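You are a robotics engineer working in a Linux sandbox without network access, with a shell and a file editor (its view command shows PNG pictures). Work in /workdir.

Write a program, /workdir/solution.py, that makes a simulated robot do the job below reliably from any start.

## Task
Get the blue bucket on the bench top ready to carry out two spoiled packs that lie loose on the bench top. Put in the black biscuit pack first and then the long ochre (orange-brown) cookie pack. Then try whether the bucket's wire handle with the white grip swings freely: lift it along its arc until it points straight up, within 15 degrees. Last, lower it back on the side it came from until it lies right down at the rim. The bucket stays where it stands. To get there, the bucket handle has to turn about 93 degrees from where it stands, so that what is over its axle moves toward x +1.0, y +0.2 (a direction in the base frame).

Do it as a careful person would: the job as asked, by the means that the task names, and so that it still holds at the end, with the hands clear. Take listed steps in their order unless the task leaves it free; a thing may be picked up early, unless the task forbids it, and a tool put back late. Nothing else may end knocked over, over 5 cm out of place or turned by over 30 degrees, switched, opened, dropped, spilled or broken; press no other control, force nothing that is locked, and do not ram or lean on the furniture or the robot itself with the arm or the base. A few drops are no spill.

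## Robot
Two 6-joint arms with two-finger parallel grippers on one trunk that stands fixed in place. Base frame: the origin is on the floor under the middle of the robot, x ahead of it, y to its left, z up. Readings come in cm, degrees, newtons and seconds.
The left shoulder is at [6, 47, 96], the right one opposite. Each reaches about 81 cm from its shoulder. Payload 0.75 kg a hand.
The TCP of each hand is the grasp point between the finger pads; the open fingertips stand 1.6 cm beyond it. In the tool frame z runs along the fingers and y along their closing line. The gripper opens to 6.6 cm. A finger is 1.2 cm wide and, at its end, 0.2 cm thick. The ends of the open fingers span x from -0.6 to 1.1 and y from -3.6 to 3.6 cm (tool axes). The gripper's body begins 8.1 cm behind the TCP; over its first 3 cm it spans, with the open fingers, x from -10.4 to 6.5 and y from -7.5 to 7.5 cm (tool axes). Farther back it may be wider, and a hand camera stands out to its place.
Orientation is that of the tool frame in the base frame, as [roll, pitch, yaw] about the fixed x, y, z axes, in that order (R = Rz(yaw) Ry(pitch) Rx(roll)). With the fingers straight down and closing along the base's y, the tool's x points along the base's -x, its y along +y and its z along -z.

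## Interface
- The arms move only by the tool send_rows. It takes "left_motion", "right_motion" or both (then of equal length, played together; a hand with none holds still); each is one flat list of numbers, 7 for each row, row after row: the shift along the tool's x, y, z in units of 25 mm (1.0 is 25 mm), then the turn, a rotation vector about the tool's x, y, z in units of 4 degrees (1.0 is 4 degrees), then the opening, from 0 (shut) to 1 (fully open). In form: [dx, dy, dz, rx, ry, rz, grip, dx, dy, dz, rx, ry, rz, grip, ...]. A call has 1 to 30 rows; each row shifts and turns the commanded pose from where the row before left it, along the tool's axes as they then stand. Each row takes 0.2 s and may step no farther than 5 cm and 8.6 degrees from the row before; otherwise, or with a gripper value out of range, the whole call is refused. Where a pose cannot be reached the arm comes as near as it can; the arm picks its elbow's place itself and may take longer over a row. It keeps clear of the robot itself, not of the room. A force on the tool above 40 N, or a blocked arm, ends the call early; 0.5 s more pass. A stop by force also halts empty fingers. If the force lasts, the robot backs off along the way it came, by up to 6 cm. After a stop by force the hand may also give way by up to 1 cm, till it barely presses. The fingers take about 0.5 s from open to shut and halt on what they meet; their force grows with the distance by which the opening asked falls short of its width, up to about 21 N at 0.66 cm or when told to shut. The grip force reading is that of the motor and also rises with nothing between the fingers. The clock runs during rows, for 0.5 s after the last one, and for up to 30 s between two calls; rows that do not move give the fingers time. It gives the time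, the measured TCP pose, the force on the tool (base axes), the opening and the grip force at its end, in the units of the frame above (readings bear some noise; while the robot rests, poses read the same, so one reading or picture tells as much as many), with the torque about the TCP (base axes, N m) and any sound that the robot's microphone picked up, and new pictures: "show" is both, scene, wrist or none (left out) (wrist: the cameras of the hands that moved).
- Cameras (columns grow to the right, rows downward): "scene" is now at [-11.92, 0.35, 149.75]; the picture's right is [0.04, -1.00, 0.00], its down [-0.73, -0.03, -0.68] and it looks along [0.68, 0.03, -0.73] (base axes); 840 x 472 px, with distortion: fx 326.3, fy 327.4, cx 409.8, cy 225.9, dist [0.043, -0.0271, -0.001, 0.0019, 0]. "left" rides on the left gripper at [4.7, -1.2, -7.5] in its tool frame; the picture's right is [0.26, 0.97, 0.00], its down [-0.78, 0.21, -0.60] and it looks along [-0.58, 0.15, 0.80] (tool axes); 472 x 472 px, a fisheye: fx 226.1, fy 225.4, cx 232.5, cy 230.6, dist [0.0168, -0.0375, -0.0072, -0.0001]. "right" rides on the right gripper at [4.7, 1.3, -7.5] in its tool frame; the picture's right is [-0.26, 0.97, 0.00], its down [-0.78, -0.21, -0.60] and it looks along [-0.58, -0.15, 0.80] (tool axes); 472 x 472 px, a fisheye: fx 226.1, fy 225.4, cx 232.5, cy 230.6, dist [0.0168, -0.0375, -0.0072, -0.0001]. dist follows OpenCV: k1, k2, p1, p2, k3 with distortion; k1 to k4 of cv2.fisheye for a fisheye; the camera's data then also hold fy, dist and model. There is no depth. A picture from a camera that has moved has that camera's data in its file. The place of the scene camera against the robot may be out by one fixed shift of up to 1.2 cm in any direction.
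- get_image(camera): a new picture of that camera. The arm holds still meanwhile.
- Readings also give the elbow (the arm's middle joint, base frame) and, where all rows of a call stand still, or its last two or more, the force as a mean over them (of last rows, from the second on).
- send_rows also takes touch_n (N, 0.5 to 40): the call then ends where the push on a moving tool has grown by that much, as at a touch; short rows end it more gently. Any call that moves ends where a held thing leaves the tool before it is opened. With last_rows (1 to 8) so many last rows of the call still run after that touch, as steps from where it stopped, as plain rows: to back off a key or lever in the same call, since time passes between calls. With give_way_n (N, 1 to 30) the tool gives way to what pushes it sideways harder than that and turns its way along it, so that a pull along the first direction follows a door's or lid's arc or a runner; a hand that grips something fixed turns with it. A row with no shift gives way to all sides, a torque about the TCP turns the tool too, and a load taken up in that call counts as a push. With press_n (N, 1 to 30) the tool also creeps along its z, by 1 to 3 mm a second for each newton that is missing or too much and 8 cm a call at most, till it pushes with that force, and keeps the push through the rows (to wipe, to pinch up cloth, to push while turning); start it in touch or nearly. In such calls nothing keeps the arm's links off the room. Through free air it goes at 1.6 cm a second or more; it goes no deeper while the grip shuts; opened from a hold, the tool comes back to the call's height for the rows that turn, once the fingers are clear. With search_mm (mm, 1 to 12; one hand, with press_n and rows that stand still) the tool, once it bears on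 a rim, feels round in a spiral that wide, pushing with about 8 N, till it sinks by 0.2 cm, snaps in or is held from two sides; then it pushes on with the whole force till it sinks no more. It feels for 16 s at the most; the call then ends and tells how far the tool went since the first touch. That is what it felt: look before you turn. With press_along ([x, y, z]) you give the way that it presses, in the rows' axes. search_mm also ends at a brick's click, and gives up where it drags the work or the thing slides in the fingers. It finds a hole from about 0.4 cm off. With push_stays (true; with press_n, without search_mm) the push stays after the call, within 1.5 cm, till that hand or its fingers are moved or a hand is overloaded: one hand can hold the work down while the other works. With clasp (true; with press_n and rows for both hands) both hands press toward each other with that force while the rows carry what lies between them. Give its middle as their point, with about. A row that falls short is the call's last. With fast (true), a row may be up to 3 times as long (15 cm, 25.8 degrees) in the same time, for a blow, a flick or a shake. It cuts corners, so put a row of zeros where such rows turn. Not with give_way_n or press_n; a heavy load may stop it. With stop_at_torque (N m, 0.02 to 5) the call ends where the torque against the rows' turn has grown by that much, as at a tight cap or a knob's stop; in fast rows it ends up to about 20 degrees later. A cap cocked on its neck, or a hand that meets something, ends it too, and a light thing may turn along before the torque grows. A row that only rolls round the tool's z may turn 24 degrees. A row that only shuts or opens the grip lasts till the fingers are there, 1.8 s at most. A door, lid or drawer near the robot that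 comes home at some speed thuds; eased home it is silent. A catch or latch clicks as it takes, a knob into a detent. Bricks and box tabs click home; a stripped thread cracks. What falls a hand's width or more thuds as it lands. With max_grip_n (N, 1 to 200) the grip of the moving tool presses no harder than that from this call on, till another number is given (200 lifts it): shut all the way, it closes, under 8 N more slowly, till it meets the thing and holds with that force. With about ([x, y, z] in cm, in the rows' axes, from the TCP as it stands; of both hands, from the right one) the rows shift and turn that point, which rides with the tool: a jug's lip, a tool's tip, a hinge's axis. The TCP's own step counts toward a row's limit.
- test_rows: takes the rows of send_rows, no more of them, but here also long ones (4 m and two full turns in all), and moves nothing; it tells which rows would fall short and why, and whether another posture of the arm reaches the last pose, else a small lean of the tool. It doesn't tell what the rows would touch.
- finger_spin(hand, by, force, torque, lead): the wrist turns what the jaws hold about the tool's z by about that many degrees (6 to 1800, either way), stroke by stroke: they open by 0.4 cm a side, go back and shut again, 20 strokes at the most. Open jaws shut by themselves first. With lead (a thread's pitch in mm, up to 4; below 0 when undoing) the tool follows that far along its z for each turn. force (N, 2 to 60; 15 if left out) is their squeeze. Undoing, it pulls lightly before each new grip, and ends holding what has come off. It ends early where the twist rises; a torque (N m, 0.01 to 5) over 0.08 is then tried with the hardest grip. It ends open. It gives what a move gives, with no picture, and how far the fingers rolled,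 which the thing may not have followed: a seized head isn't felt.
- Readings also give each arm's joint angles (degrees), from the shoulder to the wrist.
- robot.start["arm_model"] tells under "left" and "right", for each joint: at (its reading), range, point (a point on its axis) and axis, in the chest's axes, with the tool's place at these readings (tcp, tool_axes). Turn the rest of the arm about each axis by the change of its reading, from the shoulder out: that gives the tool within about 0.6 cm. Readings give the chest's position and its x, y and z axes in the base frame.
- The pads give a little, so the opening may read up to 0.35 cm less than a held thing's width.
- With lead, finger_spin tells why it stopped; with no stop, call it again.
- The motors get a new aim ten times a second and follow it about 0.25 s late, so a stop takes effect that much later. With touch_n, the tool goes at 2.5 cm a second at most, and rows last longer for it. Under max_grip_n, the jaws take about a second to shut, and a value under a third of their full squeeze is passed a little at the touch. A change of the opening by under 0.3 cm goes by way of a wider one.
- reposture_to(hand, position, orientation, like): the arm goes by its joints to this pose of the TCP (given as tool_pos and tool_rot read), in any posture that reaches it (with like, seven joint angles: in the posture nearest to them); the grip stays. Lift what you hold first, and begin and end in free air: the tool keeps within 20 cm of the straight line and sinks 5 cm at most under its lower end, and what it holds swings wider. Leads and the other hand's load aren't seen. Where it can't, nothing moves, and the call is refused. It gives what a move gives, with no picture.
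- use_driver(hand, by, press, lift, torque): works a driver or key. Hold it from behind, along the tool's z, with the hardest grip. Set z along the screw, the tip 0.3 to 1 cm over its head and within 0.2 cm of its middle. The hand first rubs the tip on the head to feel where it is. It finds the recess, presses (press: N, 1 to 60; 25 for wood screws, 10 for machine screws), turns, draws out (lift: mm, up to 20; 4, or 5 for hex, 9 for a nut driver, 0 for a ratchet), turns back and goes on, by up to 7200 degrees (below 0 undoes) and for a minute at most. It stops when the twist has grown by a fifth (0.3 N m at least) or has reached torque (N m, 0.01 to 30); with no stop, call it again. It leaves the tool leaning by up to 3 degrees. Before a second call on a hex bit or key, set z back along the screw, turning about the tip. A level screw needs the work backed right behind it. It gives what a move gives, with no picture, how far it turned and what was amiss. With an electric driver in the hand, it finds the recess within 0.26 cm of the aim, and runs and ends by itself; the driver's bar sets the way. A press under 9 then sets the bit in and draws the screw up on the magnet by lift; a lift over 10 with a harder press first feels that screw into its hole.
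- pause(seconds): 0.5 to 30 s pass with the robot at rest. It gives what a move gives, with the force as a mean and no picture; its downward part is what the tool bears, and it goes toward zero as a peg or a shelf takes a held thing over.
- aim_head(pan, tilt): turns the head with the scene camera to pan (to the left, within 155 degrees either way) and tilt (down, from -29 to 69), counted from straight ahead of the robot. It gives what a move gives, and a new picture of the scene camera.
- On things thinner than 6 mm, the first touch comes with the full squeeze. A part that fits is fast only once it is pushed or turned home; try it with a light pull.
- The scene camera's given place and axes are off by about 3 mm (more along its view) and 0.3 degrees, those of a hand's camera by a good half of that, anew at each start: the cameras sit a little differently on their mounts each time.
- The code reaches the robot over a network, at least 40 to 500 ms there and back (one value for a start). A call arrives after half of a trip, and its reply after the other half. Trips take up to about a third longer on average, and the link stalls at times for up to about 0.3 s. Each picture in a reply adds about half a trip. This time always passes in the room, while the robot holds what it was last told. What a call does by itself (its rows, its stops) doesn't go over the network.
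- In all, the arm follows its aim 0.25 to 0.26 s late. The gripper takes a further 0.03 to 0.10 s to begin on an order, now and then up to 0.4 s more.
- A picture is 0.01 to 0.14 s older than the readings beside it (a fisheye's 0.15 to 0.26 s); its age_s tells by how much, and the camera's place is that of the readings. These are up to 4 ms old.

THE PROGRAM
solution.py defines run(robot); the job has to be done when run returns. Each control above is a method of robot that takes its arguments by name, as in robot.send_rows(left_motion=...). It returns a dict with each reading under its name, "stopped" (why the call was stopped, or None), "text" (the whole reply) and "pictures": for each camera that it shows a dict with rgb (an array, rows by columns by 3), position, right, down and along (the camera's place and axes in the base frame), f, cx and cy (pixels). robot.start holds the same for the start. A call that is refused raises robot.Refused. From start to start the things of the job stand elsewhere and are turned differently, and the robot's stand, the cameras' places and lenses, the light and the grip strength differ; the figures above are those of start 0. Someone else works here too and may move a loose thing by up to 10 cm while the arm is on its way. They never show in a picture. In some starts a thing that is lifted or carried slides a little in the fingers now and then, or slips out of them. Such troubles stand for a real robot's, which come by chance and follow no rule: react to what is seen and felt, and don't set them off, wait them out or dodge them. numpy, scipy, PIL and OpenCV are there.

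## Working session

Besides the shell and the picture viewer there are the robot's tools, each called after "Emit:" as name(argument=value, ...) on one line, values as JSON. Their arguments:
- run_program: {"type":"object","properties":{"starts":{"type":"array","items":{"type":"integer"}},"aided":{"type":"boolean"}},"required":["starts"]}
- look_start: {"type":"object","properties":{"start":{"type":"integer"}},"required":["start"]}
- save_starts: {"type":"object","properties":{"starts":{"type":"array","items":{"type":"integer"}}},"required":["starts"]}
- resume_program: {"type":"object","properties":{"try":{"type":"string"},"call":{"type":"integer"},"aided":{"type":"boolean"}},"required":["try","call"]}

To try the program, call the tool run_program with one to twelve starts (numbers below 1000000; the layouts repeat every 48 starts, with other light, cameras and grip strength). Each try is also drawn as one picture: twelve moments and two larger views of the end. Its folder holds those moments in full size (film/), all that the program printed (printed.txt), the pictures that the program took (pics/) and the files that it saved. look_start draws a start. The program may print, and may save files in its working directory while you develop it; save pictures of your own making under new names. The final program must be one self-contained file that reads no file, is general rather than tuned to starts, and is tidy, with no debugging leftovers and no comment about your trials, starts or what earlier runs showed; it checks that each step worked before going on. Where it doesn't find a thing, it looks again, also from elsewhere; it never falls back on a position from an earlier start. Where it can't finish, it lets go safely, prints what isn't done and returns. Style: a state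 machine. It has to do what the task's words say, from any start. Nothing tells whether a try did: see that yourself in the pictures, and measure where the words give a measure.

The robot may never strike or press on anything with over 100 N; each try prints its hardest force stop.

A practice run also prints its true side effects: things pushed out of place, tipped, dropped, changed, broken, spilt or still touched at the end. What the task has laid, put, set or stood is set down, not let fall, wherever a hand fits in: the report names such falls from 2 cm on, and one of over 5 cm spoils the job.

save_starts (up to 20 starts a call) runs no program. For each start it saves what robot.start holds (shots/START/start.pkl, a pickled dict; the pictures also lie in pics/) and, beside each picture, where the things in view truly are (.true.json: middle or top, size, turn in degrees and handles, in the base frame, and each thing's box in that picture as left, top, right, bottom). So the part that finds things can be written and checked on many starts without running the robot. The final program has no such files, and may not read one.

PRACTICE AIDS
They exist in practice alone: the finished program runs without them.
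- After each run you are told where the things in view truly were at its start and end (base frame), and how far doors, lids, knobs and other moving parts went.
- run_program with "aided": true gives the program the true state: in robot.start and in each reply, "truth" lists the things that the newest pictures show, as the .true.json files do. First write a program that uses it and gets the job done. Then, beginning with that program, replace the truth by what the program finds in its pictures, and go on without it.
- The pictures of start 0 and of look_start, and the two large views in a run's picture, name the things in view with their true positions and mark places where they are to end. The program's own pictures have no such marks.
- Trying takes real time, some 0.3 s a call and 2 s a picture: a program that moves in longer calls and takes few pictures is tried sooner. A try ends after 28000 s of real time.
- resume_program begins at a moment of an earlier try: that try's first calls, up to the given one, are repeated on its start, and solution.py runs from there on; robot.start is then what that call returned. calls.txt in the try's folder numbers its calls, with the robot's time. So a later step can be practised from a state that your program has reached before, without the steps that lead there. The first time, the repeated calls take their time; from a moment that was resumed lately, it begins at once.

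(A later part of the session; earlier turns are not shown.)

```bash
cd /workdir && cat dev/src/00_head.py dev/src/20_things.py dev/src/37_find.py
```

```text
"""Put the black pack and then the ochre pack into the blue bucket, and swing its handle up and back.

Lengths are in cm and angles in degrees, in the robot's base frame unless said otherwise.
"""
from dataclasses import dataclass, replace
from itertools import chain

import cv2
import numpy as np
from scipy.ndimage import binary_fill_holes, map_coordinates
from scipy.optimize import least_squares, minimize
from scipy.spatial.transform import Rotation

UP = np.array([0.0, 0.0, 1.0])
BENCH_Z = 85.0


class Trouble(Exception):
    """A step did not work."""


# ---------------------------------------------------------------- the things on the bench

@dataclass(frozen=True, eq=False)
class Box:
    centre: np.ndarray
    axes: np.ndarray
    size: np.ndarray

    @classmethod
    def between(cls, low, high):
        return cls((np.array(low) + high) / 2, np.eye(3), np.array(high, float) - low)

    def distance(self, p):
        return box_distance((p - self.centre) @ self.axes, -self.size / 2, self.size / 2)


# What stands at the back of the bench and beside it, from the middle of the carton's front foot.
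FIXTURES = (Box.between((0, -12.2, 0), (36, 12.2, 20)),                                          # carton
            Box(np.array([-4.7, 0, 23.4]), turn(1, 38.0), np.array([11.8, 24.4, 0.6])),          # its front flap
            Box(np.array([18, 16.1, 24.7]), turn(0, 51.0), np.array([36, 12.3, 0.6])),           # its left flap
            Box.between((-12, -90, -40), (50, -24, 70)),                                         # shelf
            Box.between((13, 22, 0), (45, 82, 32)),                                              # rack and bottle
            Box.between((-2, 58, 0), (13, 80, 3.5)),                                             # cloth
            Box.between((-4, 83.5, 0), (2, 93.5, 1.5)),                                          # tray
            Box.between((2, 81, 0), (40, 135, 23)))                                              # till
BENCH_FRONT, BENCH_RIGHT = -36.7, -26.0

FLOOR_Z, AXLE_Z, RIM_Z = BENCH_Z + 0.6, BENCH_Z + 24.5, BENCH_Z + 26.5
FOOT_RADIUS, WALL_SLOPE, RIM_RADIUS, WIRE_RADIUS = 10.3, 0.11, 13.9, 14.6
REST_LIFT, GRIP_SPAN = -3.0, 17.0


@dataclass(frozen=True, eq=False)
class Bucket:
    """Its foot's middle, and the bearing of the side on which the handle rests."""
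    foot: np.ndarray
    yaw: float

    @property
    def axle(self):
        return self.foot + (AXLE_Z - BENCH_Z) * UP

    def handle_axes(self, lift):
        """Towards the grip, along the axle and the way the grip moves, with the handle lifted from level."""
        return turn(2, self.yaw) @ turn(1, -np.asarray(lift, float))

    def wire(self, along, lift):
        """The point of the wire that lies this many degrees from the middle of the grip."""
        return self.axle + apply(self.handle_axes(lift), WIRE_RADIUS * heading(along))

    def polar(self, p):
        return np.hypot(p[..., 0] - self.foot[0], p[..., 1] - self.foot[1]), p[..., 2]

    def outside(self, p):
        """Distance from the bucket taken as a solid, without the handle."""
        r, z = self.polar(p)
        over = z - RIM_Z
        wall = r - FOOT_RADIUS - WALL_SLOPE * (np.minimum(z, RIM_Z) - BENCH_Z)
        body = np.hypot(np.maximum(wall, 0), np.maximum(over, 0)) + np.minimum(np.maximum(wall, over), 0)
        return np.minimum(body, np.hypot(r - RIM_RADIUS + 0.5, over + 0.55) - 0.55)

    def inside(self, p):
        """Distance from the wall and the rim for what is in the bucket or over it."""
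        r, z = self.polar(p)
        over = z - RIM_Z
        wall = FOOT_RADIUS - 0.35 + WALL_SLOPE * (np.minimum(z, RIM_Z) - BENCH_Z) - r
        return np.hypot(np.maximum(wall, 0), np.maximum(over, 0)) + np.minimum(np.maximum(wall, over), 0)


@dataclass(frozen=True)
class Kind:
    """A pack's size, the height at which to take it as it stands on the bench, and the grip (N) that it bears."""
    name: str
    length: float
    thickness: float
    width: float
    grasp_height: float
    grip: float


BLACK = Kind("black biscuit pack", 15.6, 4.0, 7.6, 5.9, 200)
OCHRE = Kind("ochre cookie pack", 17.0, 4.5, 6.7, 4.5, 9)


@dataclass(frozen=True, eq=False)
class Pack:
    """Its axes run along its length, its thickness and its width."""
    kind: Kind
    centre: np.ndarray
    axes: np.ndarray

    @classmethod
    def resting(cls, kind, x, y, yaw, flat=False):
        """On the bench, on its narrow side or flat."""
        height = kind.thickness if flat else kind.width
        return cls(kind, np.array([x, y, BENCH_Z + height / 2]), turn(2, yaw) @ turn(0, 90.0 * flat))

    @property
    def flat(self):
        return abs(self.axes[2, 1]) > 0.7

    @property
    def yaw(self):
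        return bearing(self.axes[:, 0])

    @property
    def box(self):
        return Box(self.centre, self.axes, np.array([self.kind.length, self.kind.thickness, self.kind.width]))

    def outline(self):
        """Points on the wrapper: a rounded body and a crimped fin at each end."""
        k = self.kind
        ring = heading(np.arange(22.5, 360, 45))[:, [2, 0, 1]] * [0, k.thickness / 1.9, k.width / 1.9]
        body = [ring + [x, 0, 0] for x in np.linspace(-1, 1, 5) * (k.length / 2 - 1.6)]
        fins = [[(x * (k.length / 2 - 0.4), 0, z * k.width / 2.3) for x in (-1, 1) for z in (-1, 0, 1)]]
        return self.centre + np.vstack(body + fins) @ self.axes.T

    def seen_from(self, origin, axes):
        return Pack(self.kind, (self.centre - origin) @ axes, axes.T @ self.axes)

    def moved_to(self, origin, axes):
        return Pack(self.kind, origin + axes @ self.centre, axes @ self.axes)


@dataclass(frozen=True, eq=False)
class World:
    """What the arms have to keep off."""
    bucket: Bucket
    carton: np.ndarray
    packs: tuple = ()

    def without(self, kind):
        return replace(self, packs=tuple(p for p in self.packs if p.kind is not kind))

    def including(self, pack):
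        return replace(self, packs=self.without(pack.kind).packs + (pack,))

    def around(self, p):
        """Distance from all but the bench top and the bucket, less a margin for where the fixtures stand."""
        d = [box.distance(p - self.carton) - 1.0 for box in FIXTURES] + [k.box.distance(p) for k in self.packs]
        return np.min(d, 0)

    def clearance(self, p):
        r, z = self.bucket.polar(p)
        handle = np.hypot(r - WIRE_RADIUS, z - AXLE_Z + 0.5) - 1.0
        return np.min([self.around(p), self.bucket.outside(p), handle], 0)

    def on_bench(self, p):
        """How far points lie within the front and the right edge of the bench top."""
        return np.minimum(p[..., 0] - self.carton[0] - BENCH_FRONT, p[..., 1] - self.carton[1] - BENCH_RIGHT)


# ---------------------------------------------------------------- finding the other things

FINGERTIP_OUTLINE = np.array([(1.54, 4.47, -1.34), (0.85, 3.4, 1.66), (-0.04, 3.3, 1.66), (-0.72, 3.48, -0.34)])


def mount_shift(views):
    """How far a hand's camera sits from its given place, from where the open fingertips show in its pictures."""
    light, cam = np.max([view.colour.mean(-1) for view in views], 0), views[0].cam

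    def cost(shifts):
        total = 0.0
        for side in (1, -1):
            corners = FINGERTIP_OUTLINE * [1, side, 1]
            points = between(corners[:-1], corners[1:], 12)[:, 1:-1].reshape(-1, 3)
            ahead = points + 0.1 * np.repeat(np.diff(corners, axis=0), 10, 0)
            outward = unit(project(cam, ahead) - project(cam, points))[:, ::-1] * [-side, side]
            outer, inner = (sample(light, project(cam, points - shifts[:, None]) + k * outward) for k in (1.2, -1.2))
            total = total + ((inner - outer) / (inner + outer + 0.1)).mean(-1)
        return total

    return search(cost, np.zeros(3), 0.22, rounds=16, count=150)[0]


def find_carton(view, cam):
    """The middle of the carton's front foot: where there is cardboard above and bench around. Or None."""
    level, warmth, hue = tones(view)
    card = (warmth > 0.13) & (warmth < 0.38) & (hue > 0.33) & (level < 0.75)
    bench = (np.abs(warmth) < 0.09) & (level > 0.45)
    signs = (card.astype(np.float32) - bench) * ~view.hidden
    inner = np.vstack([box_edges((0, -11.5, 0.7), (0, 11.5, 10), 1.0), box_edges((1, 12.2, 1), (12, 12.2, 8), 1.5)])
    outer = np.vstack([box_edges((-2.5, -13, 0), (-1, 13, 0), 1.0), box_edges((0, -13.6, 0), (0, -13, 5), 0.7),
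                       box_edges((0, 13.3, 0), (12, 14.5, 0), 1.5)])
    feet = np.stack(np.meshgrid(np.arange(45, 85, 0.8), np.arange(-70, -15, 0.8), [BENCH_Z]), -1).reshape(-1, 1, 3)
    fit = sample(signs, project(cam, feet + inner)).mean(-1) - sample(signs, project(cam, feet + outer)).mean(-1)
    return feet[fit.argmax(), 0] if fit.max() > 0.8 else None


def pack_masks(kind, view, cam, world):
    """The pixels that show the pack, and those that tell nothing: sheen, deep shadow, and the dark beyond the bench."""
    level, warmth, hue = tones(view)
    hidden, reach = view.hidden, 6 if view.name == "scene" else 14
    if kind is BLACK:
        # Its shadow may be as dark as the pack, but is smooth, while its rim, print and glints are sharp.
        grey, sharp = (warmth > -0.08) & (warmth < 0.18), np.hypot(*np.gradient(np.log(level + 0.05))) > 0.1
        sharp = cv2.erode(cv2.morphologyEx((sharp | (level < 0.27)).astype(np.uint8), cv2.MORPH_CLOSE, disc(2)), disc(2)) > 0
        core = grey & (level < 0.27) & (warmth < 0.14)
        likely, doubtful = grey & sharp, (warmth > -0.08) & (level < 0.33)
        rows, columns = np.indices(level.shape)
        beyond_bench = world.on_bench(on_level(cam, np.dstack([columns, rows]), BENCH_Z)) < 1
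        hidden = hidden | beyond_bench & (sharp | (level < 0.33))
    else:
        orange = (hue > 0.33) & (hue < 0.8)
        core, likely, doubtful = (orange & (warmth > least) for least in (0.4, 0.22, 0.12))
    near = (cv2.dilate((core & ~hidden).astype(np.uint8), disc(reach)) > 0) & ~hidden
    mask = cv2.morphologyEx((likely & near).astype(np.uint8), cv2.MORPH_CLOSE, disc(3))
    return binary_fill_holes(cv2.morphologyEx(mask, cv2.MORPH_OPEN, disc(1))), doubtful & near | hidden


def covered(weights, cam, points):
    """The sum of the weights within the outline of the points, and the number of pixels there."""
    corners = cv2.convexHull(project(cam, points).astype(np.float32))[:, 0]
    low = np.clip(np.floor(corners.min(0)).astype(int), 0, np.array(weights.shape[::-1]) - 1)
    high = np.maximum(corners.max(0).astype(int), low) + 2
    patch = weights[low[1]:high[1], low[0]:high[0]]
    inside = np.zeros(patch.shape, np.uint8)
    cv2.fillConvexPoly(inside, np.round(16 * (corners - low)).astype(np.int32), 1, shift=4)
    return patch[inside > 0].sum(), cv2.contourArea(corners) + 1


def fit_pack(kind, weights, cam, near, flat):
    """The place and turn at which a standing or a flat pack covers the most weight, and that weight."""
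    def cost(trials):
        return [-covered(weights, cam, Pack.resting(kind, *trial, flat).outline())[0] for trial in trials]

    starts = [(*near[:2], yaw) for yaw in range(0, 180, 15)]
    found, price = search(cost, starts[np.argmin(cost(starts))], (1.2, 1.2, 10), rounds=12, count=48)
    return Pack.resting(kind, *found, flat), -price


def find_pack(kind, view, cam, world, before=None):
    """The pack as it rests on the open bench, or None. One that was seen before is sought near there."""
    mask, neutral = pack_masks(kind, view, cam, world)
    _, labels, stats, middles = cv2.connectedComponentsWithStats(mask.astype(np.uint8))
    places = on_level(cam, middles, BENCH_Z + 3.5)
    areas = stats[:, cv2.CC_STAT_AREA] * (np.linalg.norm(places - cam["position"], axis=1) / cam["f"]) ** 2
    plausible = ((world.on_bench(places) > -1) & (replace(world, packs=()).clearance(places - 2.5 * UP) > -1)
                 & (areas > 20) & (areas < 500) & (places[:, 0] < world.carton[0] + 20) & (places[:, 1] < 68))
    bucket = silhouette(cam, world.bucket.foot + np.vstack(bucket_parts(0.0))) > 0
    best, best_fit = None, 0.22
    for blob in np.flatnonzero(plausible[1:]) + 1:
        behind = np.linalg.norm((places[blob] - cam["position"])[:2]) > world.bucket.polar(cam["position"])[0]
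        weights = np.where(mask, 1.0, (neutral | bucket & behind) - 1.0)
        fits = [fit_pack(kind, weights, cam, places[blob], flat) for flat in (False, True)]
        pack, total = fits[int(fits[1][1] > 1.12 * fits[0][1])]
        inside, area = covered(labels == blob, cam, pack.outline())
        fit = (total - 0.5 * min(stats[blob, cv2.CC_STAT_AREA] - inside, area)) / area
        if before is not None:
            fit -= 0.04 * short_of(11, np.linalg.norm(pack.centre - before.centre))
        if fit > best_fit:
            best, best_fit = pack, fit
    return best


def pack_share(pack, view, cam, world):
    """How much of what should be the pack in a picture has its colour."""
    mask, neutral = pack_masks(pack.kind, view, cam, world)
    return covered(mask, cam, pack.outline())[0] / (covered(mask | ~neutral, cam, pack.outline())[0] + 1)


def find_in_bucket(kind, view, cam, bucket):
    """The pack as it lies in the bucket, seen from over its mouth and taken to be flat on the floor; or None."""
    red, _, blue = np.moveaxis(cv2.GaussianBlur(view.colour, (0, 0), 1.3), -1, 0)
    rows, columns = np.nonzero(((red - blue) / (red + blue + 0.025) > (-0.14 if kind is BLACK else 0.35)) & ~view.hidden)
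    pixels = np.column_stack([columns, rows])
    places, mouth = on_level(cam, pixels, FLOOR_Z + 5), on_level(cam, pixels, RIM_Z)
    places = places[(bucket.inside(places) > 0) & (bucket.inside(mouth) > 1.5)]
    if len(places) * (np.linalg.norm(cam["position"] - bucket.foot - 5 * UP) / cam["f"]) ** 2 < 15:
        return None
    middle = places.mean(0)
    pack = Pack.resting(kind, *middle[:2], bearing(np.linalg.svd(places - middle, full_matrices=False)[2][0]), flat=True)
    return replace(pack, centre=pack.centre + (FLOOR_Z - BENCH_Z) * UP)


def bucket_tilt(view, cam, bucket):
    """By how many degrees the bucket is tipped over the edge of its foot, from its outline; 0 if that is hidden."""
    def misses(guess, scale):
        rotation = from_rotvec([*guess[2:], 0])
        foot = bucket.foot + [*guess[:2], FOOT_RADIUS * np.hypot(*rotation[2, :2])] - cam["position"]
        r = np.minimum(*(beyond(rays, foot + part @ rotation.T) for part in parts)) * cam["f"] / scale
        return np.concatenate([np.sign(r) * np.sqrt(np.log1p(r * r)), guess * [1, 1, 0.4, 0.4]])

    parts, found = bucket_parts(bucket.yaw), np.zeros(4)
    region = cv2.dilate(silhouette(cam, bucket.foot + np.vstack(parts)), disc(20))
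    rays = edge_rays(view, blobs_within(blue_mask(view), region))
    for scale in (5.0, 2.0, 0.8) if len(rays) > 50 else ():
        found = least_squares(misses, found, args=(scale,), max_nfev=20).x
    return np.hypot(*found[2:])


def handle_rests(view, cam, bucket):
    """Whether the picture speaks for the handle lying on its own side, rather than standing or lying opposite."""
    contrast, shown = handle_contrast(view, cam, bucket, np.linspace(REST_LIFT, 180 - REST_LIFT, 5))
    return ((contrast - 0.35) * shown).sum(-1).argmax() == 0
```

```bash
cd /workdir && cat dev/src/30_see.py dev/src/35_survey.py dev/dbg.py
```

```text
# ---------------------------------------------------------------- pictures

def disc(radius):
    return cv2.getStructuringElement(cv2.MORPH_ELLIPSE, (2 * radius + 1, 2 * radius + 1))


def sample(image, pixels):
    coordinates = [pixels[..., 1], pixels[..., 0]]
    if image.ndim == 2:
        return map_coordinates(image, coordinates, order=1, mode="nearest")
    return np.stack([map_coordinates(image[..., k], coordinates, order=1, mode="nearest") for k in range(3)], -1)


def fingers_in_picture(cam, opening):
    """The pixels of a hand's camera, given in the tool frame, that show the gripper or lie outside the lens."""
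    rows, columns = np.indices(cam["rgb"].shape[:2])
    hidden = (np.hypot(rows - cam["cy"], columns - cam["cx"]) > 0.98 * cam["f"]).astype(np.uint8)
    finger = finger_points(opening)[:len(FINGER_SHAPE)]
    edges = between(finger[:, None], finger[None], 7).reshape(-1, 3)
    for part in (edges, edges * [1, -1, 1]):
        for depth in np.arange(-6.0, 1.0):
            piece = part[(part[:, 2] >= depth - 0.1) & (part[:, 2] <= depth + 1.7)]
            cv2.fillConvexPoly(hidden, cv2.convexHull(project(cam, piece).astype(np.int32)), 1)
    hidden[sight_lines(cam, np.dstack([columns, rows]))[..., 2] < 0.08] = 1
    return cv2.dilate(hidden, disc(5)) > 0


@dataclass(frozen=True, eq=False)
class View:
    """A picture with its colours scaled so that the bench is white (1), and the pixels that show no scene.

    A hand's view also has the arm's posture as it was read, and its camera is given in the tool frame.
    """
    name: str
    cam: dict
    colour: np.ndarray
    hidden: np.ndarray
    posture: np.ndarray = None

    @classmethod
    def of(cls, name, cam, hidden, posture=None):
        rgb = cv2.GaussianBlur(cam["rgb"].astype(np.float32), (0, 0), 0.8)
        level = rgb.mean(-1)
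        pale = (np.ptp(rgb, axis=-1) < 0.3 * level) & (level > 70) & (rgb.max(-1) < 245) & ~hidden
        white = 170.0
        if pale.sum() > 3000:
            white = np.median(rgb[pale] / level[pale][:, None], 0) * np.percentile(level[pale], 70)
        return cls(name, cam, rgb / np.float32(white), hidden, posture)

    @classmethod
    def of_scene(cls, cam):
        hidden = np.ones(cam["rgb"].shape[:2], bool)
        hidden[2:-2, 2:-2] = False
        return cls.of("scene", cam, hidden)

    @classmethod
    def of_hand(cls, side, cam, posture, opening):
        pos, axes = tool_pose(side, posture)
        cam = placed(cam, (cam["position"] - pos) @ axes, axes.T)
        return cls.of(side, cam, fingers_in_picture(cam, opening), posture)

    def shows(self, pixels):
        return sample(self.hidden.astype(np.float32), pixels) == 0


def silhouette(cam, points):
    """The pixels whose sight lines meet the convex hull of the points, about."""
    local = (points - cam["position"]) @ camera_axes(cam).T
    depth = np.maximum(local[:, 2:], 0.2 * np.linalg.norm(local, axis=1, keepdims=True))
    hull = cv2.convexHull((local[:, :2] / depth).astype(np.float32))[:, 0]
    corners = unit(np.column_stack([hull, np.ones(len(hull))]))
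    rays = between(corners, np.roll(corners, -1, 0), 12).reshape(-1, 3) @ camera_axes(cam)
    mask = np.zeros(cam["rgb"].shape[:2], np.uint8)
    return cv2.fillPoly(mask, [np.round(project(cam, cam["position"] + 50 * rays)).astype(np.int32)], 1)


def blobs_within(mask, region, least=25):
    """The blobs of a mask that lie mostly in a region."""
    count, labels = cv2.connectedComponents(mask.astype(np.uint8))
    size, within = (np.bincount(labels.ravel(), w, count) for w in (None, (region > 0).ravel()))
    return (mask > 0) & ((size >= least) & (within > 0.6 * size))[labels]


def blue_mask(view):
    red, green, blue = np.moveaxis(view.colour, -1, 0)
    mask = (blue - red > 0.11 * (blue + red + 0.15)) & (blue > 1.1 * green) & ~view.hidden
    return cv2.morphologyEx(mask.astype(np.uint8), cv2.MORPH_OPEN, disc(1))


def tones(view):
    """For each pixel its lightness, how warm its colour is, and how far that lies from red towards yellow."""
    red, green, blue = np.moveaxis(view.colour, -1, 0)
    return view.colour.mean(-1), (red - blue) / (red + blue + 0.1), (green - blue) / (np.abs(red - blue) + 0.02)


def edge_rays(view, mask):
    """Sight lines along the outer edge of the blobs of a mask, where nothing hides that edge."""
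    if mask.sum() < 500:
        return np.zeros((0, 3))
    mask = cv2.morphologyEx(mask.astype(np.uint8), cv2.MORPH_CLOSE, disc(4))
    contours = [c[:, 0] for c in cv2.findContours(mask, cv2.RETR_EXTERNAL, cv2.CHAIN_APPROX_NONE)[0]]
    pixels = np.vstack(contours)[::3].astype(float)
    outward = np.vstack([np.roll(c, -3, 0) - np.roll(c, 3, 0) for c in contours])[::3, ::-1] * [-1, 1]
    outward = outward / (np.linalg.norm(outward, axis=1, keepdims=True) + 1e-9)
    across = sample(view.colour, pixels[:, None] + outward[:, None] * np.arange(-3, 3.1, 0.5)[:, None])
    inner, outer = across[:, :1], across[:, -1:]
    share = ((across - outer) * (inner - outer)).sum(-1) / (((inner - outer) ** 2).sum(-1) + 1e-6)
    edge = pixels + outward * np.clip(0.5 * np.clip(share, 0, 1).sum(1) - 3.1, -2, 2)[:, None]
    return sight_lines(view.cam, edge[view.shows(pixels + 3 * outward)])


def beyond(rays, points):
    """By what angle (radians) sight lines pass outside the convex hull of points, all seen from the origin."""
    middle = unit(points.mean(0))
    first = unit(np.cross(middle, np.eye(3)[np.abs(middle).argmin()]))
    flat = points @ np.array([first, np.cross(middle, first)]).T / np.maximum(points @ middle, 0.5)[:, None]
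    corners = points[cv2.convexHull(flat.astype(np.float32), returnPoints=False)[:, 0]]
    return (rays @ unit(np.cross(np.roll(corners, -1, 0), corners)).T).max(1)


def bucket_parts(yaw):
    """Points on the bucket's tapered body, and on its rim with the spout, from the middle of its foot."""
    around = np.arange(0, 360, 4.0)
    out = heading(yaw + around)
    rim = (13.29 + np.exp(-((around - 180) / 15.3) ** 2))[:, None] * out + 25.9 * UP
    bead = 0.66 * heading(np.array([-90, -45, 0, 30, 60, 90, 120]))
    return np.vstack([10.19 * out, 13.28 * out + 25.5 * UP]), np.vstack([rim + r * out + z * UP for r, z, _ in bead])


def in_sight(view, cam, bucket, points):
    """Whether points outside the bucket are in the picture and not behind the bucket."""
    back = unit(cam["position"] - points)[..., None, :] * np.arange(1.5, 32, 1.5)[:, None]
    return (bucket.outside(points[..., None, :] + back).min(-1) > 0.15) & view.shows(project(cam, points))


def handle_contrast(view, cam, bucket, lift):
    """How clearly (0 to 1) points along the handle stand out from both its sides, and which of them are in sight.

    The bucket's yaw or the lift may be an array of guesses.
    """
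    along = np.arange(-88, 89, 4.0)
    on_grip = np.abs(along) < GRIP_SPAN
    shape = WIRE_RADIUS * heading(along)
    shape[on_grip, 0] = WIRE_RADIUS
    axes = bucket.handle_axes(lift)
    points = carried(shape, bucket.axle, axes)
    tangents = heading(90 + along * ~on_grip) @ inverse(axes)
    middle = project(cam, points)
    across = project(cam, points + 0.2 * unit(np.cross(tangents, points - cam["position"]))) / 0.2 - middle / 0.2
    reach = np.where(on_grip, 1.2, 0.3)[:, None] + 1.5 / np.linalg.norm(across, axis=-1, keepdims=True)
    best = 0.0
    for shift in (-0.17, 0.0, 0.17):
        left, centre, right = (sample(view.colour, middle + across * (shift + k * reach)) for k in (-1, 0, 1))
        ridge = np.maximum(centre - np.maximum(left, right), np.minimum(left, right) - centre)
        best = np.maximum(best, ridge.max(-1))
    return np.clip(best / 0.2, 0, 1), in_sight(view, cam, bucket, points)


# ---------------------------------------------------------------- the bucket as the yardstick

class Survey:
    """A Kalman filter over the bucket's place and the errors of the cameras and joints.

    Each picture of the bucket's outline tells where its camera truly is. The bucket's turn is voted on apart.
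    """
    FOOT, SCENE = slice(0, 2), slice(2, 8)
    JOINTS = {"left": slice(8, 16), "right": slice(22, 30)}
    MOUNT = {"left": slice(16, 22), "right": slice(30, 36)}
    ARM_SPREAD = [1.6, 1.4, 1.6, 4.0, 2.0, 2.5, 0.5, 0.6] + [0.15, 0.15, 0.2, 0.12, 0.12, 0.12]
    VIEW_SPREAD = np.repeat([0.07, 0.15], 3)
    YAWS = np.arange(0.0, 360.0)

    def __init__(self):
        self.state = np.zeros(36)
        self.cov = np.diag(np.array([1, 1] + [0.7] * 3 + [0.25] * 3 + 2 * self.ARM_SPREAD) ** 2)
        self.votes = np.zeros(360)

    @property
    def bucket(self):
        return Bucket(np.append(self.state[self.FOOT], BENCH_Z), self.YAWS[self.votes.argmax()])

    def pose(self, view, state):
        """Where a view's camera truly is, and the rotation that takes its given axes into the base frame."""
        if view.name == "scene":
            error = state[self.SCENE]
            return view.cam["position"] + error[:3], from_rotvec(error[3:])
        error, q = state[self.MOUNT[view.name]], view.posture
        pos, axes = tool_pose(view.name, q + joint_errors(view.name, q, state[self.JOINTS[view.name]]))
        return pos + axes @ (view.cam["position"] + error[:3]), axes @ from_rotvec(error[3:])

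    def camera(self, view):
        return placed(view.cam, *self.pose(view, self.state))

    def mount(self, side, shift):
        """Take the shift of a hand's camera as known, before any of its pictures."""
        index = np.arange(36)[self.MOUNT[side]][:3]
        self.state[index] = shift
        self.cov[index, index] = 0.07 ** 2

    def restart(self, view):
        """Forget the bucket's place, and start from the largest blue blob over the bench in a scene view."""
        _, _, stats, middles = cv2.connectedComponentsWithStats(cv2.morphologyEx(blue_mask(view), cv2.MORPH_CLOSE, disc(2)))
        places = on_level(self.camera(view), middles[1:], BENCH_Z + 16)
        areas = stats[1:, cv2.CC_STAT_AREA] * (np.abs(places[:, 1]) < 50)
        if areas.max(initial=0) < 2000:
            return False
        self.state[self.FOOT] = places[areas.argmax(), :2]
        self.cov[self.FOOT, :] = self.cov[:, self.FOOT] = 0
        self.cov[self.FOOT, self.FOOT] = 16 * np.eye(2)
        self.votes[:] = 0
        return self.add(view)

    def loosen(self, by):
        """Allow for the bucket having been nudged."""
        self.cov[self.FOOT, self.FOOT] += by ** 2 * np.eye(2)

    def add(self, view, resting=True):
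        """Take in a picture of the bucket; false if it doesn't show the bucket where that is thought to be."""
        rotation = self.pose(view, self.state)[1]

        def seen_from(state):
            p, r = self.pose(view, state)
            return np.concatenate([p - np.append(state[self.FOOT], BENCH_Z), to_rotvec(r @ rotation.T)])

        def camera(z):
            return placed(view.cam, bucket.foot + z[:3], from_rotvec(z[3:]) @ rotation)

        def misses(z, parts):
            turned = rays @ (from_rotvec(z[3:]) @ rotation).T
            return np.minimum(*(beyond(turned, part - z[:3]) for part in parts)) * sharpness

        def residuals(w, parts, scale):
            r = misses(expected + root @ w, parts) / scale
            return np.concatenate([0.35 * np.sign(r) * np.sqrt(np.log1p(r * r)), w])

        z = expected = seen_from(self.state)
        slope = np.array([seen_from(self.state + 0.01 * step) - expected for step in np.eye(36)]).T / 0.01
        spread = slope @ self.cov @ slope.T + np.diag(self.VIEW_SPREAD ** 2)
        root, w, blue, bucket = np.linalg.cholesky(spread), np.zeros(6), blue_mask(view), self.bucket
        parts, votes = bucket_parts(bucket.yaw), 0.0
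        sharpness = min(view.cam["f"], 10 * bucket.outside(bucket.foot + expected[:3]))
        for scale, margin in ((10.0, 25), (3.0, 8), (1.2, 6), (0.7, 6)):
            region = cv2.dilate(silhouette(camera(z), bucket.foot + np.vstack(parts)), disc(margin))
            rays = edge_rays(view, blobs_within(blue, region))
            if len(rays) < 70:
                return False
            fit = least_squares(residuals, w, args=(parts, scale), max_nfev=20)
            w, z = fit.x, expected + root @ fit.x
            if scale == 1.2 and resting:
                spout = [np.log1p(misses(z, bucket_parts(yaw)) ** 2).sum() for yaw in self.YAWS[::4]]
                contrast, shown = handle_contrast(view, camera(z), replace(bucket, yaw=self.YAWS), REST_LIFT)
                votes = ((contrast - 0.35) * shown).sum(-1) - 0.2 * np.interp(self.YAWS, self.YAWS[::4], spout, period=360)
                parts = bucket_parts(self.YAWS[(self.votes + votes).argmax()])
        if (np.abs(misses(z, parts)) < 1.0).mean() < 0.55 or w @ w > 30:
            return False
        gain = self.cov @ slope.T @ np.linalg.inv(spread)
        self.state = self.state + gain @ (z - expected)
        self.cov = self.cov - gain @ (spread - root @ np.linalg.inv(fit.jac.T @ fit.jac) @ root.T) @ gain.T
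        self.votes += votes
        return True


# ---- dev only: log states, readings and views
import builtins, pickle, time
np.set_printoptions(precision=2, suppress=True, linewidth=190)
_LOG = dict(views=[], reads=[])
def log(*a):
    with open('log.txt', 'a') as f: builtins.print(*a, file=f)
def print(*a):
    builtins.print(*[str(x)[:110] for x in a]); log('>>', *a)
def _truth(J, tag):
    if 'truth' not in J.robot.start: return
    for cam in (J.arm.side,):
        T = J.robot.get_image(camera=cam).get('truth', [])
        o = [(t['name'][:6], t.get('now') if 'handle' in t['name'] else (t.get('centre'), t.get('top_z'), t.get('yaw'))) for t in T if any(k in t['name'] for k in ('bucket', 'biscuit pack', 'cookie pack')) and t.get('centre', [0, 0, 0])[1] > -60]
        log('      TRUE', tag, cam, *o)
def _wrap_state(name):
    old = getattr(Job, name)
    def f(self):
        t0 = time.process_time(); global _J; _J = self
        try: return old(self)
        finally:
            A = self.arm; x = ''
            if name in ('locate', 'reach', 'seek') and self.pack is not None: x = (self.pack.centre[:2], int(self.pack.yaw), self.pack.flat)
            if name == 'choose' and self.move: x = (self.move.side, self.move.hold, round(float(self.move.price), 1), self.move.into_bucket)
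            if name == 'check_bucket' and self.under: x = (self.under.centre[:2], int(self.under.yaw)); _truth(self, 'in')
            if name == 'plan_swing' and self.swing: x = (self.swing.side, self.swing.flip, self.swing.shape.round(), self.world.bucket)
            if name == 'calibrate': x = (self.survey.state[Survey.JOINTS[A.side]].round(1), self.survey.bucket)
            log(name, 't%.0f' % A.reply['t'], 'cpu%.0f' % (time.process_time() - t0), A.side[0], A.pose[0].round(1), 'w', A.width, x)
            pickle.dump(_LOG, open('dbg.pkl', 'wb'))
    f.__name__ = name; setattr(Job, name, f)
for _n in 'survey_bench calibrate locate seek choose reach grasp put_in set_down check_bucket plan_swing pinch pass_rim raise_handle lower_handle check_handle recover give_up leave_wire inspect nudge'.split():
    if hasattr(Job, _n): _wrap_state(_n)
def _hook(owner, name, after):
    old = owner[name] if isinstance(owner, dict) else getattr(owner, name)
    def f(*a, **k):
        r = old(*a, **k); after(r, *a, **k); return r
    owner.__setitem__(name, f) if isinstance(owner, dict) else setattr(owner, name, f)
def _keep(tag, view, cam, **k):
    _LOG['views'].append(dict(tag=tag, name=view.name, cam=cam, opening=max(_J.arm.width, _J.arm.opening), raw=view.cam, posture=view.posture, bucket=(_J.survey.bucket.foot, _J.survey.bucket.yaw), carton=_J.world.carton if _J.world else None, **k))
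def _p(p): return p and (p.kind.name[0], p.centre, p.axes)
_hook(globals(), 'pack_share', lambda r, p, v, c, w: (log('   share %.2f' % r), _keep('share', v, c, pack=_p(p), r=r)))
_hook(globals(), 'find_pack', lambda r, k, v, c, w, b=None: (_keep('find', v, c, kind=k.name[0], pack=_p(r), before=_p(b)), v.name != 'scene' and log('   seen', r and (r.centre[:2], int(r.yaw), r.flat))))
_hook(globals(), 'find_in_bucket', lambda r, k, v, c, b: _keep('peer', v, c, pack=_p(r)))
_hook(Arm, 'shut', lambda r, A, f: log('   shut', r, A.squeeze, A.pose[0]))
_hook(Survey, 'add', lambda r, S, v, **k: r or log('   view rejected', v.name))
_hook(Arm, 'read', lambda r, A, d: (_LOG['reads'].append((A.side, d['t'], A.reading, getattr(A, 'command', None), d[A.side + '_wrist_force'], d.get('stopped'), A.width)), d.get('stopped') and log('   STOP', A.reading.round(), d['stopped'][:90]), d.get('sound') and log('   sound', d['t'], d['sound'])))
_hook(globals(), 'bucket_tilt', lambda r, *a: (r > 1.0 or _J.arm.off(_J.wire_posture(_J.stage)) > .55) and log('   stage', _J.stage, 'tilt %.1f' % r, 'err', _J.arm.miss(_J.wire_posture(_J.stage)), 'w', _J.arm.width, 'bite %.2f' % _J.bite))
_hook(Job, 'pinch_at', lambda r, J, s: log('   pinch_at', s, r, 'bite %.2f' % J.bite, 'out %.2f' % (J.arm.miss(J.wire_posture(s)) @ J.swing.outward(J.world.bucket, s))))
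_ease = Arm.ease_open
def _ease_open(A, o):
    log('   release at', A.pose[0], 'err', A.pose[0] - tool_pose(A.side, _J.move.goal)[0], 'w', A.width, 'planned COM', _J.held.moved_to(*A.pose).centre); _truth(_J, 'held'); _ease(A, o)
Arm.ease_open = _ease_open
```

```bash
cd /workdir && cat dev/src/40_plan.py
```

```text
# ---------------------------------------------------------------- planning

APPROACH, LEAST_GAP, SAFE_PRICE = 9.0, 1.0, 6.5
LEANS = np.arange(-30.0, 31.0, 10.0)


def search(cost, guess, spread, rounds=20, count=96):
    """The cheapest vector that a cloud of trials finds as it drifts and shrinks, and its cost."""
    rng = np.random.default_rng(0)
    best = mean = np.asarray(guess, float)
    cov = np.diag(np.broadcast_to(spread, mean.shape) ** 2.0)
    for _ in range(rounds):
        trials = rng.multivariate_normal(mean, cov, count, method="eigh")
        trials[0] = best
        costs = np.nan_to_num(cost(trials), nan=1e6)
        elite = trials[np.argsort(costs)[:count // 6]]
        cov = 0.4 * cov + 0.6 * (elite - mean).T @ (elite - mean) / len(elite)
        best, mean = elite[0], elite.mean(0)
    return best, costs.min()


def short_of(value, wanted):
    return np.maximum(wanted - value, 0)


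def tightness(gap):
    """A cost that sets in gently at a gap of 2.5 cm and steeply at 1 cm."""
    return 0.6 * short_of(gap, 2.5) + 5 * short_of(gap, 1.0)


def hand_points(side, q, opening, held=None):
    """Points on the fingers and on what they hold."""
    shape = finger_points(opening)
    return carried(shape if held is None else np.vstack([shape, held.outline()]), *tool_pose(side, q))


def self_gap(side, q):
    """How far the palm keeps from the arm's own forearm and shoulder."""
    forearm, _, _, tool = link_poses(side, q)
    palm = carried(PALM_SHAPE, *tool)
    along_arm = (palm - forearm[0][..., None, :]) @ forearm[1]
    to_forearm = np.hypot(np.hypot(along_arm[..., 0], along_arm[..., 1]), short_of(FOREARM, along_arm[..., 2])) - 4.0
    to_shoulder = np.linalg.norm((palm - SHOULDER[side])[..., :2], axis=-1) - 12.0
    return np.minimum(to_forearm, to_shoulder).min(-1)


def free_gap(world, side, q, opening=FULL_OPENING, held=None):
    """The least gap round the arm in the open. Only the fingers and their load may come down to the bench."""
    arm, hand = arm_points(side, q), hand_points(side, q, opening, held)
    gaps = (world.clearance(np.concatenate([arm, hand], -2)).min(-1), self_gap(side, q) + 2.0,
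            arm[..., 2].min(-1) - BENCH_Z, joint_slack(q) * 5 + 4.0)
    return np.min(gaps, 0)


def bucket_gap(world, side, q, held=None):
    """The least gap round the arm as it reaches into the bucket. What it holds may brush the wall."""
    arm, bucket = arm_points(side, q), world.bucket
    links, palm = arm[..., :-len(PALM_SHAPE), :], arm[..., -len(PALM_SHAPE):, :]
    fingers = hand_points(side, q, FULL_OPENING)
    over_rim = bucket.inside(links) + 3 * short_of(RIM_RADIUS + 1.5, bucket.polar(links)[0])
    gaps = [over_rim.min(-1), bucket.inside(palm).min(-1),
            bucket.inside(fingers).min(-1), fingers[..., 2].min(-1) - FLOOR_Z + 1.5,
            world.around(arm[..., ::3, :]).min(-1), self_gap(side, q) + 2.0, joint_slack(q) * 5 + 4.0]
    if held is not None:
        load = carried(held.outline(), *tool_pose(side, q))
        gaps.append((bucket.inside(load) + np.interp(load[..., 2], (FLOOR_Z + 8, RIM_Z - 4), (1.5, -0.8))).min(-1))
    return np.min(gaps, 0)


def straight(side, q, shift, count=6):
    """Postures that shift the tool along a straight line."""
    pos, axes = tool_pose(side, q)
    return joints_for(side, between(pos, pos + shift, count), axes[..., None, :, :])


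def plan_transit(world, side, start, goal, opening=FULL_OPENING, held=None):
    """Postures that lead through the open from one posture to another, or None."""
    def gaps(path):
        low = hand_points(side, path, opening, held)[..., 2].min(-1) - BENCH_Z
        return np.minimum(free_gap(world, side, path, opening, held), low)

    def through(via, count):
        first, second = between(start + 0 * via, via, count), between(via, goal + 0 * via, count)
        return np.concatenate([first, second[..., 1:, :]], -2)

    def cost(via):
        length = np.linalg.norm(via - start, axis=-1) + np.linalg.norm(via - goal, axis=-1)
        path = through(via, 9)
        lack = short_of(gaps(path), 4.0)
        return 3 * lack.max(-1) + lack.mean(-1) + overstrain(side, path) + 0.01 * length

    needed = min(gaps(np.array([start, goal])).min() - 0.4, 3.0)
    direct = between(start, goal, 40)
    if gaps(direct).min() >= needed and overstrain(side, direct) == 0:
        return np.array([start, goal])
    middle = (start + goal) / 2
    best = None
    for shoulder, elbow in (middle[1:3], (0.0, min(start[2], goal[2])), (-25.0, 75.0)):
        guess = np.concatenate([middle[:1], [shoulder, elbow], middle[3:]])
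        via, _ = search(cost, guess, (15, 15, 15, 25, 20, 25), rounds=7, count=42)
        path = through(via, 30)
        merit = min(gaps(path).min(), needed) - 0.2 * overstrain(side, path)
        if best is None or merit > best[0]:
            best = merit, path
        if merit >= needed - 0.1:
            break
    return best[1][::29] if gaps(best[1]).min() >= min(needed, 1.5) else None


@dataclass(frozen=True)
class Hold:
    """A way to take a standing pack across its thickness: how far from its middle, and how steeply the hand comes."""
    offset: float
    slope: float
    camera_down: bool = True

    def axes(self, lean):
        return turn(0, lean) @ turn(1, -90.0 - self.slope) @ turn(2, 180.0 * self.camera_down)

    def on_pack(self, kind, lean, flat):
        """The tool's pose in the pack's own axes."""
        return np.array([self.offset, 0, kind.grasp_height - kind.width / 2]), self.axes(lean)

    def tool_pose(self, kind, places, lean=0.0, flat=False):
        """For packs that rest at these places (x, y and the bearing of the end that is taken)."""
        pack, (pos, axes) = Pack.resting(kind, 0, 0, 0, flat), self.on_pack(kind, lean, flat)
        yaw = turn(2, places[..., 2])
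        return places * [1, 1, 0] + pack.centre + apply(yaw @ pack.axes, pos), yaw @ pack.axes @ axes

    def held(self, kind):
        return Pack.resting(kind, 0, 0, 0).seen_from(*self.tool_pose(kind, np.zeros(3)))


class Scoop(Hold):
    """A flat pack is wider than the fingers open. It is pinched across a long edge, and stood up by a quarter turn."""

    def on_pack(self, kind, lean, flat):
        axes = self.axes(lean / 4 - 45.0)
        lower_tip = np.array([self.offset, 0.3 - kind.thickness / 2, kind.width / 2 + (-0.3 if flat else 0.4)])
        return lower_tip - 1.6 * axes[..., 2] + FULL_OPENING / 2 * axes[..., 1] * np.sign(axes[..., 1:2, 1]), axes


HOLDS = (Hold(0, 90), Hold(1, 65), Hold(1.5, 45), Hold(2.5, 70), Hold(2.5, 70, False), Hold(3.5, 75, False),
         Hold(3.5, 75), Hold(4, 62), Hold(4.5, 50), Hold(5, 40))
SCOOPS = tuple(Scoop(0, slope, camera_down) for slope in (50, 70, 90, 110, 130) for camera_down in (True, False))


def deepest_posture(world, side, held, under=None):
    """The posture in which to let go of a pack in the bucket, across a pack that lies there; and its cost.

    That is how far its middle may then sink, and more where the pack stands steeply or the arm has little room.
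    """
    def cost(q):
        pos, axes = tool_pose(side, q)
        load, length = carried(held.outline(), pos, axes), axes @ held.axes[:, 0]
        sinking = load[..., 2].mean(-1) - FLOOR_Z - held.kind.thickness / 2
        price = (5 * short_of(load[..., 2].min(-1), FLOOR_Z - 0.3) + 12 * short_of(0.64, np.abs(length[..., 2]))
                 + tightness(bucket_gap(world, side, q, held)) + 0.3 * short_of(q[..., 2], JOINT_LOW[2] + 4))
        if under is not None:
            across = np.abs(wrap(bearing(length) - under.yaw, 180))
            sinking = np.maximum(sinking - under.kind.thickness, 0.5 * sinking - 2) + 0.15 * short_of(across, 60)
            price += 5 * short_of(under.box.distance(load).min(-1), -0.6) + 0.75 * under.kind.thickness
        return price + sinking

    toward = unit((world.bucket.foot - SHOULDER[side]) * [1, 1, 0])
    reach = min(np.linalg.norm((world.bucket.foot - SHOULDER[side])[:2]) - 6, 54)
    axes = turn(2, bearing(toward)) @ turn(1, 160.0)
    guess = joints_for(side, SHOULDER[side] + reach * toward + 24 * UP + HAND_LENGTH * axes[:, 2], axes)
    found = [search(cost, np.append(guess[:5], twist), (2, 4, 6, 8, 8, 25), rounds=30) for twist in (0, -110, 110)]
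    return min(found, key=lambda f: f[1])


def way_out(world, side, q, held):
    """Postures that draw the hand and its load out of the bucket. A stretched arm keeps straightening as it rises."""
    def lowest(p):
        return hand_points(side, p, FULL_OPENING, held)[..., 2].min(-1)

    def cost(p):
        last = path[-1]
        bending = short_of(last[2] - 0.3, p[..., 2]) * (friction_force(side, last) > 32)
        return (3 * short_of(lowest(p), lowest(last) + 2.0) + tightness(bucket_gap(world, side, p, held)) + bending
                + 0.01 * (((p - last) * (2, 1, 1, 1, 1, 0.6)) ** 2).sum(-1))

    path = [q]
    while lowest(path[-1]) < RIM_Z + 4:
        if len(path) > 30:
            raise Trouble("there is no way between the bucket's floor and its mouth")
        path.append(search(cost, path[-1], (1, 3, 4, 3, 4, 4), rounds=10, count=60)[0])


def grasp_paths(world, side, pos, axes):
    """Postures that come in to tool poses along the fingers, and that lift from there; and their least gap."""
    axes = axes[..., None, :, :]
    approach = joints_for(side, between(pos - APPROACH * axes[..., 0, :, 2], pos, 5), axes)
    lift = joints_for(side, between(pos, pos + 5 * UP, 3), axes)
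    both = np.concatenate([approach, lift], -2)
    good = followable(both)
    gap = np.full(good.shape, -9.0)
    if good.any():
        gap[good] = free_gap(world, side, both[good]).min(-1)
    return approach, lift, gap


@dataclass(frozen=True, eq=False)
class Move:
    """An arm, its hold on a pack, and the posture in which it lets go: in the bucket, or else on the bench."""
    side: str
    hold: Hold
    goal: np.ndarray
    price: float
    into_bucket: bool = True


def ways_into_bucket(world, kind, under):
    """The best move into the bucket for each arm and each hold, the cheapest first."""
    found = [(side, hold, *deepest_posture(world, side, hold.held(kind), under)) for side in SHOULDER for hold in HOLDS]
    return sorted((Move(side, hold, q, price + 0.12 * hold.offset) for side, hold, q, price in found), key=lambda m: m.price)


def grasps(world, side, hold, kind, places, leans=LEANS, flat=False):
    """For a pack at each place, the approach with the best sideways lean, the lift, and their cost."""
    places = np.repeat(np.asarray(places, float)[:, None], len(leans), 1)
    approach, lift, gap = grasp_paths(world, side, *hold.tool_pose(kind, places, leans, flat))
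    twisted = 0.001 * np.abs(np.nan_to_num(approach[..., -1, 3:])).sum(-1)
    strain = 0.3 * np.maximum(overstrain(side, approach), overstrain(side, lift))
    askew = (leans / 24) ** 2 * (1 + hold.offset / 2)
    price = np.where(gap > LEAST_GAP, 1.5 * tightness(gap) + askew + twisted + strain, np.inf)
    best = np.arange(len(places)), price.argmin(1)
    return approach[best], lift[best], price[best]


def best_grasp(world, side, hold, pack):
    """The approach to the handier end or side of a pack, the lift, and their cost."""
    found = grasps(world, side, hold, pack.kind, [(*pack.centre[:2], pack.yaw + end) for end in (0, 180)], flat=pack.flat)
    return tuple(part[found[2].argmin()] for part in found)


def free_places(world, kind):
    """Places round the bucket where a pack can stand clear of everything."""
    x, y, _ = world.bucket.foot
    low, high = (world.carton[0] + BENCH_FRONT, y - 40, 0), (x + 5, y + 40, 360)
    places = np.random.default_rng(0).uniform(low, high, (6000, 3))
    points = carried(Pack.resting(kind, 0, 0, 0).outline(), places * [1, 1, 0], turn(2, places[:, 2]))
    return places[(world.on_bench(points).min(-1) > 1.5) & (world.clearance(points).min(-1) > 2)][:900]


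def plan_staging(world, pack, takers):
    """A move that stands the pack on a free part of the bench, from where one of these moves can take it; or None."""
    kind, places, moves = pack.kind, free_places(world, pack.kind), []
    onward = np.min([move.price + grasps(world, move.side, move.hold, kind, places, LEANS[1::2])[2]
                     for move in takers], 0) + 0.3 * short_of(world.on_bench(places), 8)
    for side, shoulder in SHOULDER.items():
        best = np.argsort(onward + 10 * (np.linalg.norm((places - shoulder)[:, :2], axis=1) > 75))[:80]
        both_ends = np.vstack([places[best], places[best] + [0, 0, 180]])
        for hold in SCOOPS if pack.flat else HOLDS:
            first = best_grasp(world, side, hold, pack)[2]
            if first < np.inf:
                approach, _, price = grasps(world, side, hold, kind, both_ends, np.zeros(1))
                price += np.tile(onward[best], 2) + first + 0.01 * abs(hold.slope - 90)
                moves.append(Move(side, hold, approach[price.argmin(), -1], price.min(), into_bucket=False))
    return min((move for move in moves if move.price < np.inf), key=lambda move: move.price, default=None)


def choose_move(world, pack, ways, may_stage):
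    """Straight into the bucket if the pack can be set down low enough that way, else to a better place; or None."""
    good = [move for move in ways if move.price <= max(SAFE_PRICE, ways[0].price + 0.6)]
    if pack.flat:
        from_above = [replace(ways[0], side=side, hold=HOLDS[0]) for side in SHOULDER]
        return plan_staging(world, pack, good[:5]) or plan_staging(world, pack, from_above)
    priced = [(best_grasp(world, move.side, move.hold, pack)[2], move) for move in ways]
    reachable = sorted((p for p in priced if p[0] < np.inf), key=lambda p: p[0] + p[1].price)
    direct = next((move for awkward, move in reachable if move in good and awkward < 1.5), None)
    if direct is None and may_stage:
        direct = plan_staging(world, pack, good[:5])
    return direct or next((move for _, move in reachable), None)


def overlook(world, side, target, height, guesses):
    """A posture, like one of the guesses, in which the hand's camera looks down on a place from about this height."""
    def cost(q, guess):
        pos, axes = tool_pose(side, q)
        eye = pos + apply(axes, (4.7, 0, -7.5))
        sight = apply(inverse(axes), unit(target - eye))
        aside = np.abs(np.degrees(np.arctan2(-sight[..., 0], sight[..., 2])) - 32)
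        return (0.3 * np.abs(eye[..., 2] - target[2] - height) + 0.4 * np.linalg.norm((eye - target)[..., :2], axis=-1)
                + 0.3 * short_of(16, aside) + 30 * sight[..., 1] ** 2 + 0.01 * np.linalg.norm(q - guess, axis=-1)
                + 2 * tightness(free_gap(world, side, q) - 1.5))

    found = [search(lambda q: cost(q, guess), guess, (5, 12, 15, 15, 20, 30), rounds=14, count=60) for guess in guesses]
    return min(found, key=lambda f: f[1])[0]


def lookouts(world, side, target, count):
    """Postures, each far from the others, in which the hand points at a place from well clear of everything."""
    q = np.random.default_rng(0).uniform([-85, -30, 30, -120, 20, -130], [85, 45, 130, 120, 112, 130], (60000, 6))
    pos, axes = tool_pose(side, q)
    reach = np.linalg.norm(target - pos, axis=1)
    aimed = ((target - pos) * axes[..., 2]).sum(1) > 0.97 * reach
    q = q[aimed & (reach > 25) & (reach < 40) & (pos[:, 2] > BENCH_Z + 15)]
    points = np.concatenate([arm_points(side, q), hand_points(side, q, FULL_OPENING)], -2)
    q = q[(world.clearance(points).min(-1) > 6) & (free_gap(world, side, q) > 3.5)]
    chosen = [HOME]
    while len(chosen) <= min(count, len(q)):
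        apart = np.linalg.norm((q[:, None] - np.array(chosen)) * (3, 2, 2, 1, 1.5, 0.7), axis=-1).min(1)
        chosen.append(q[apart.argmax()])
    return sorted(chosen[1:], key=lambda p: p[5])
```

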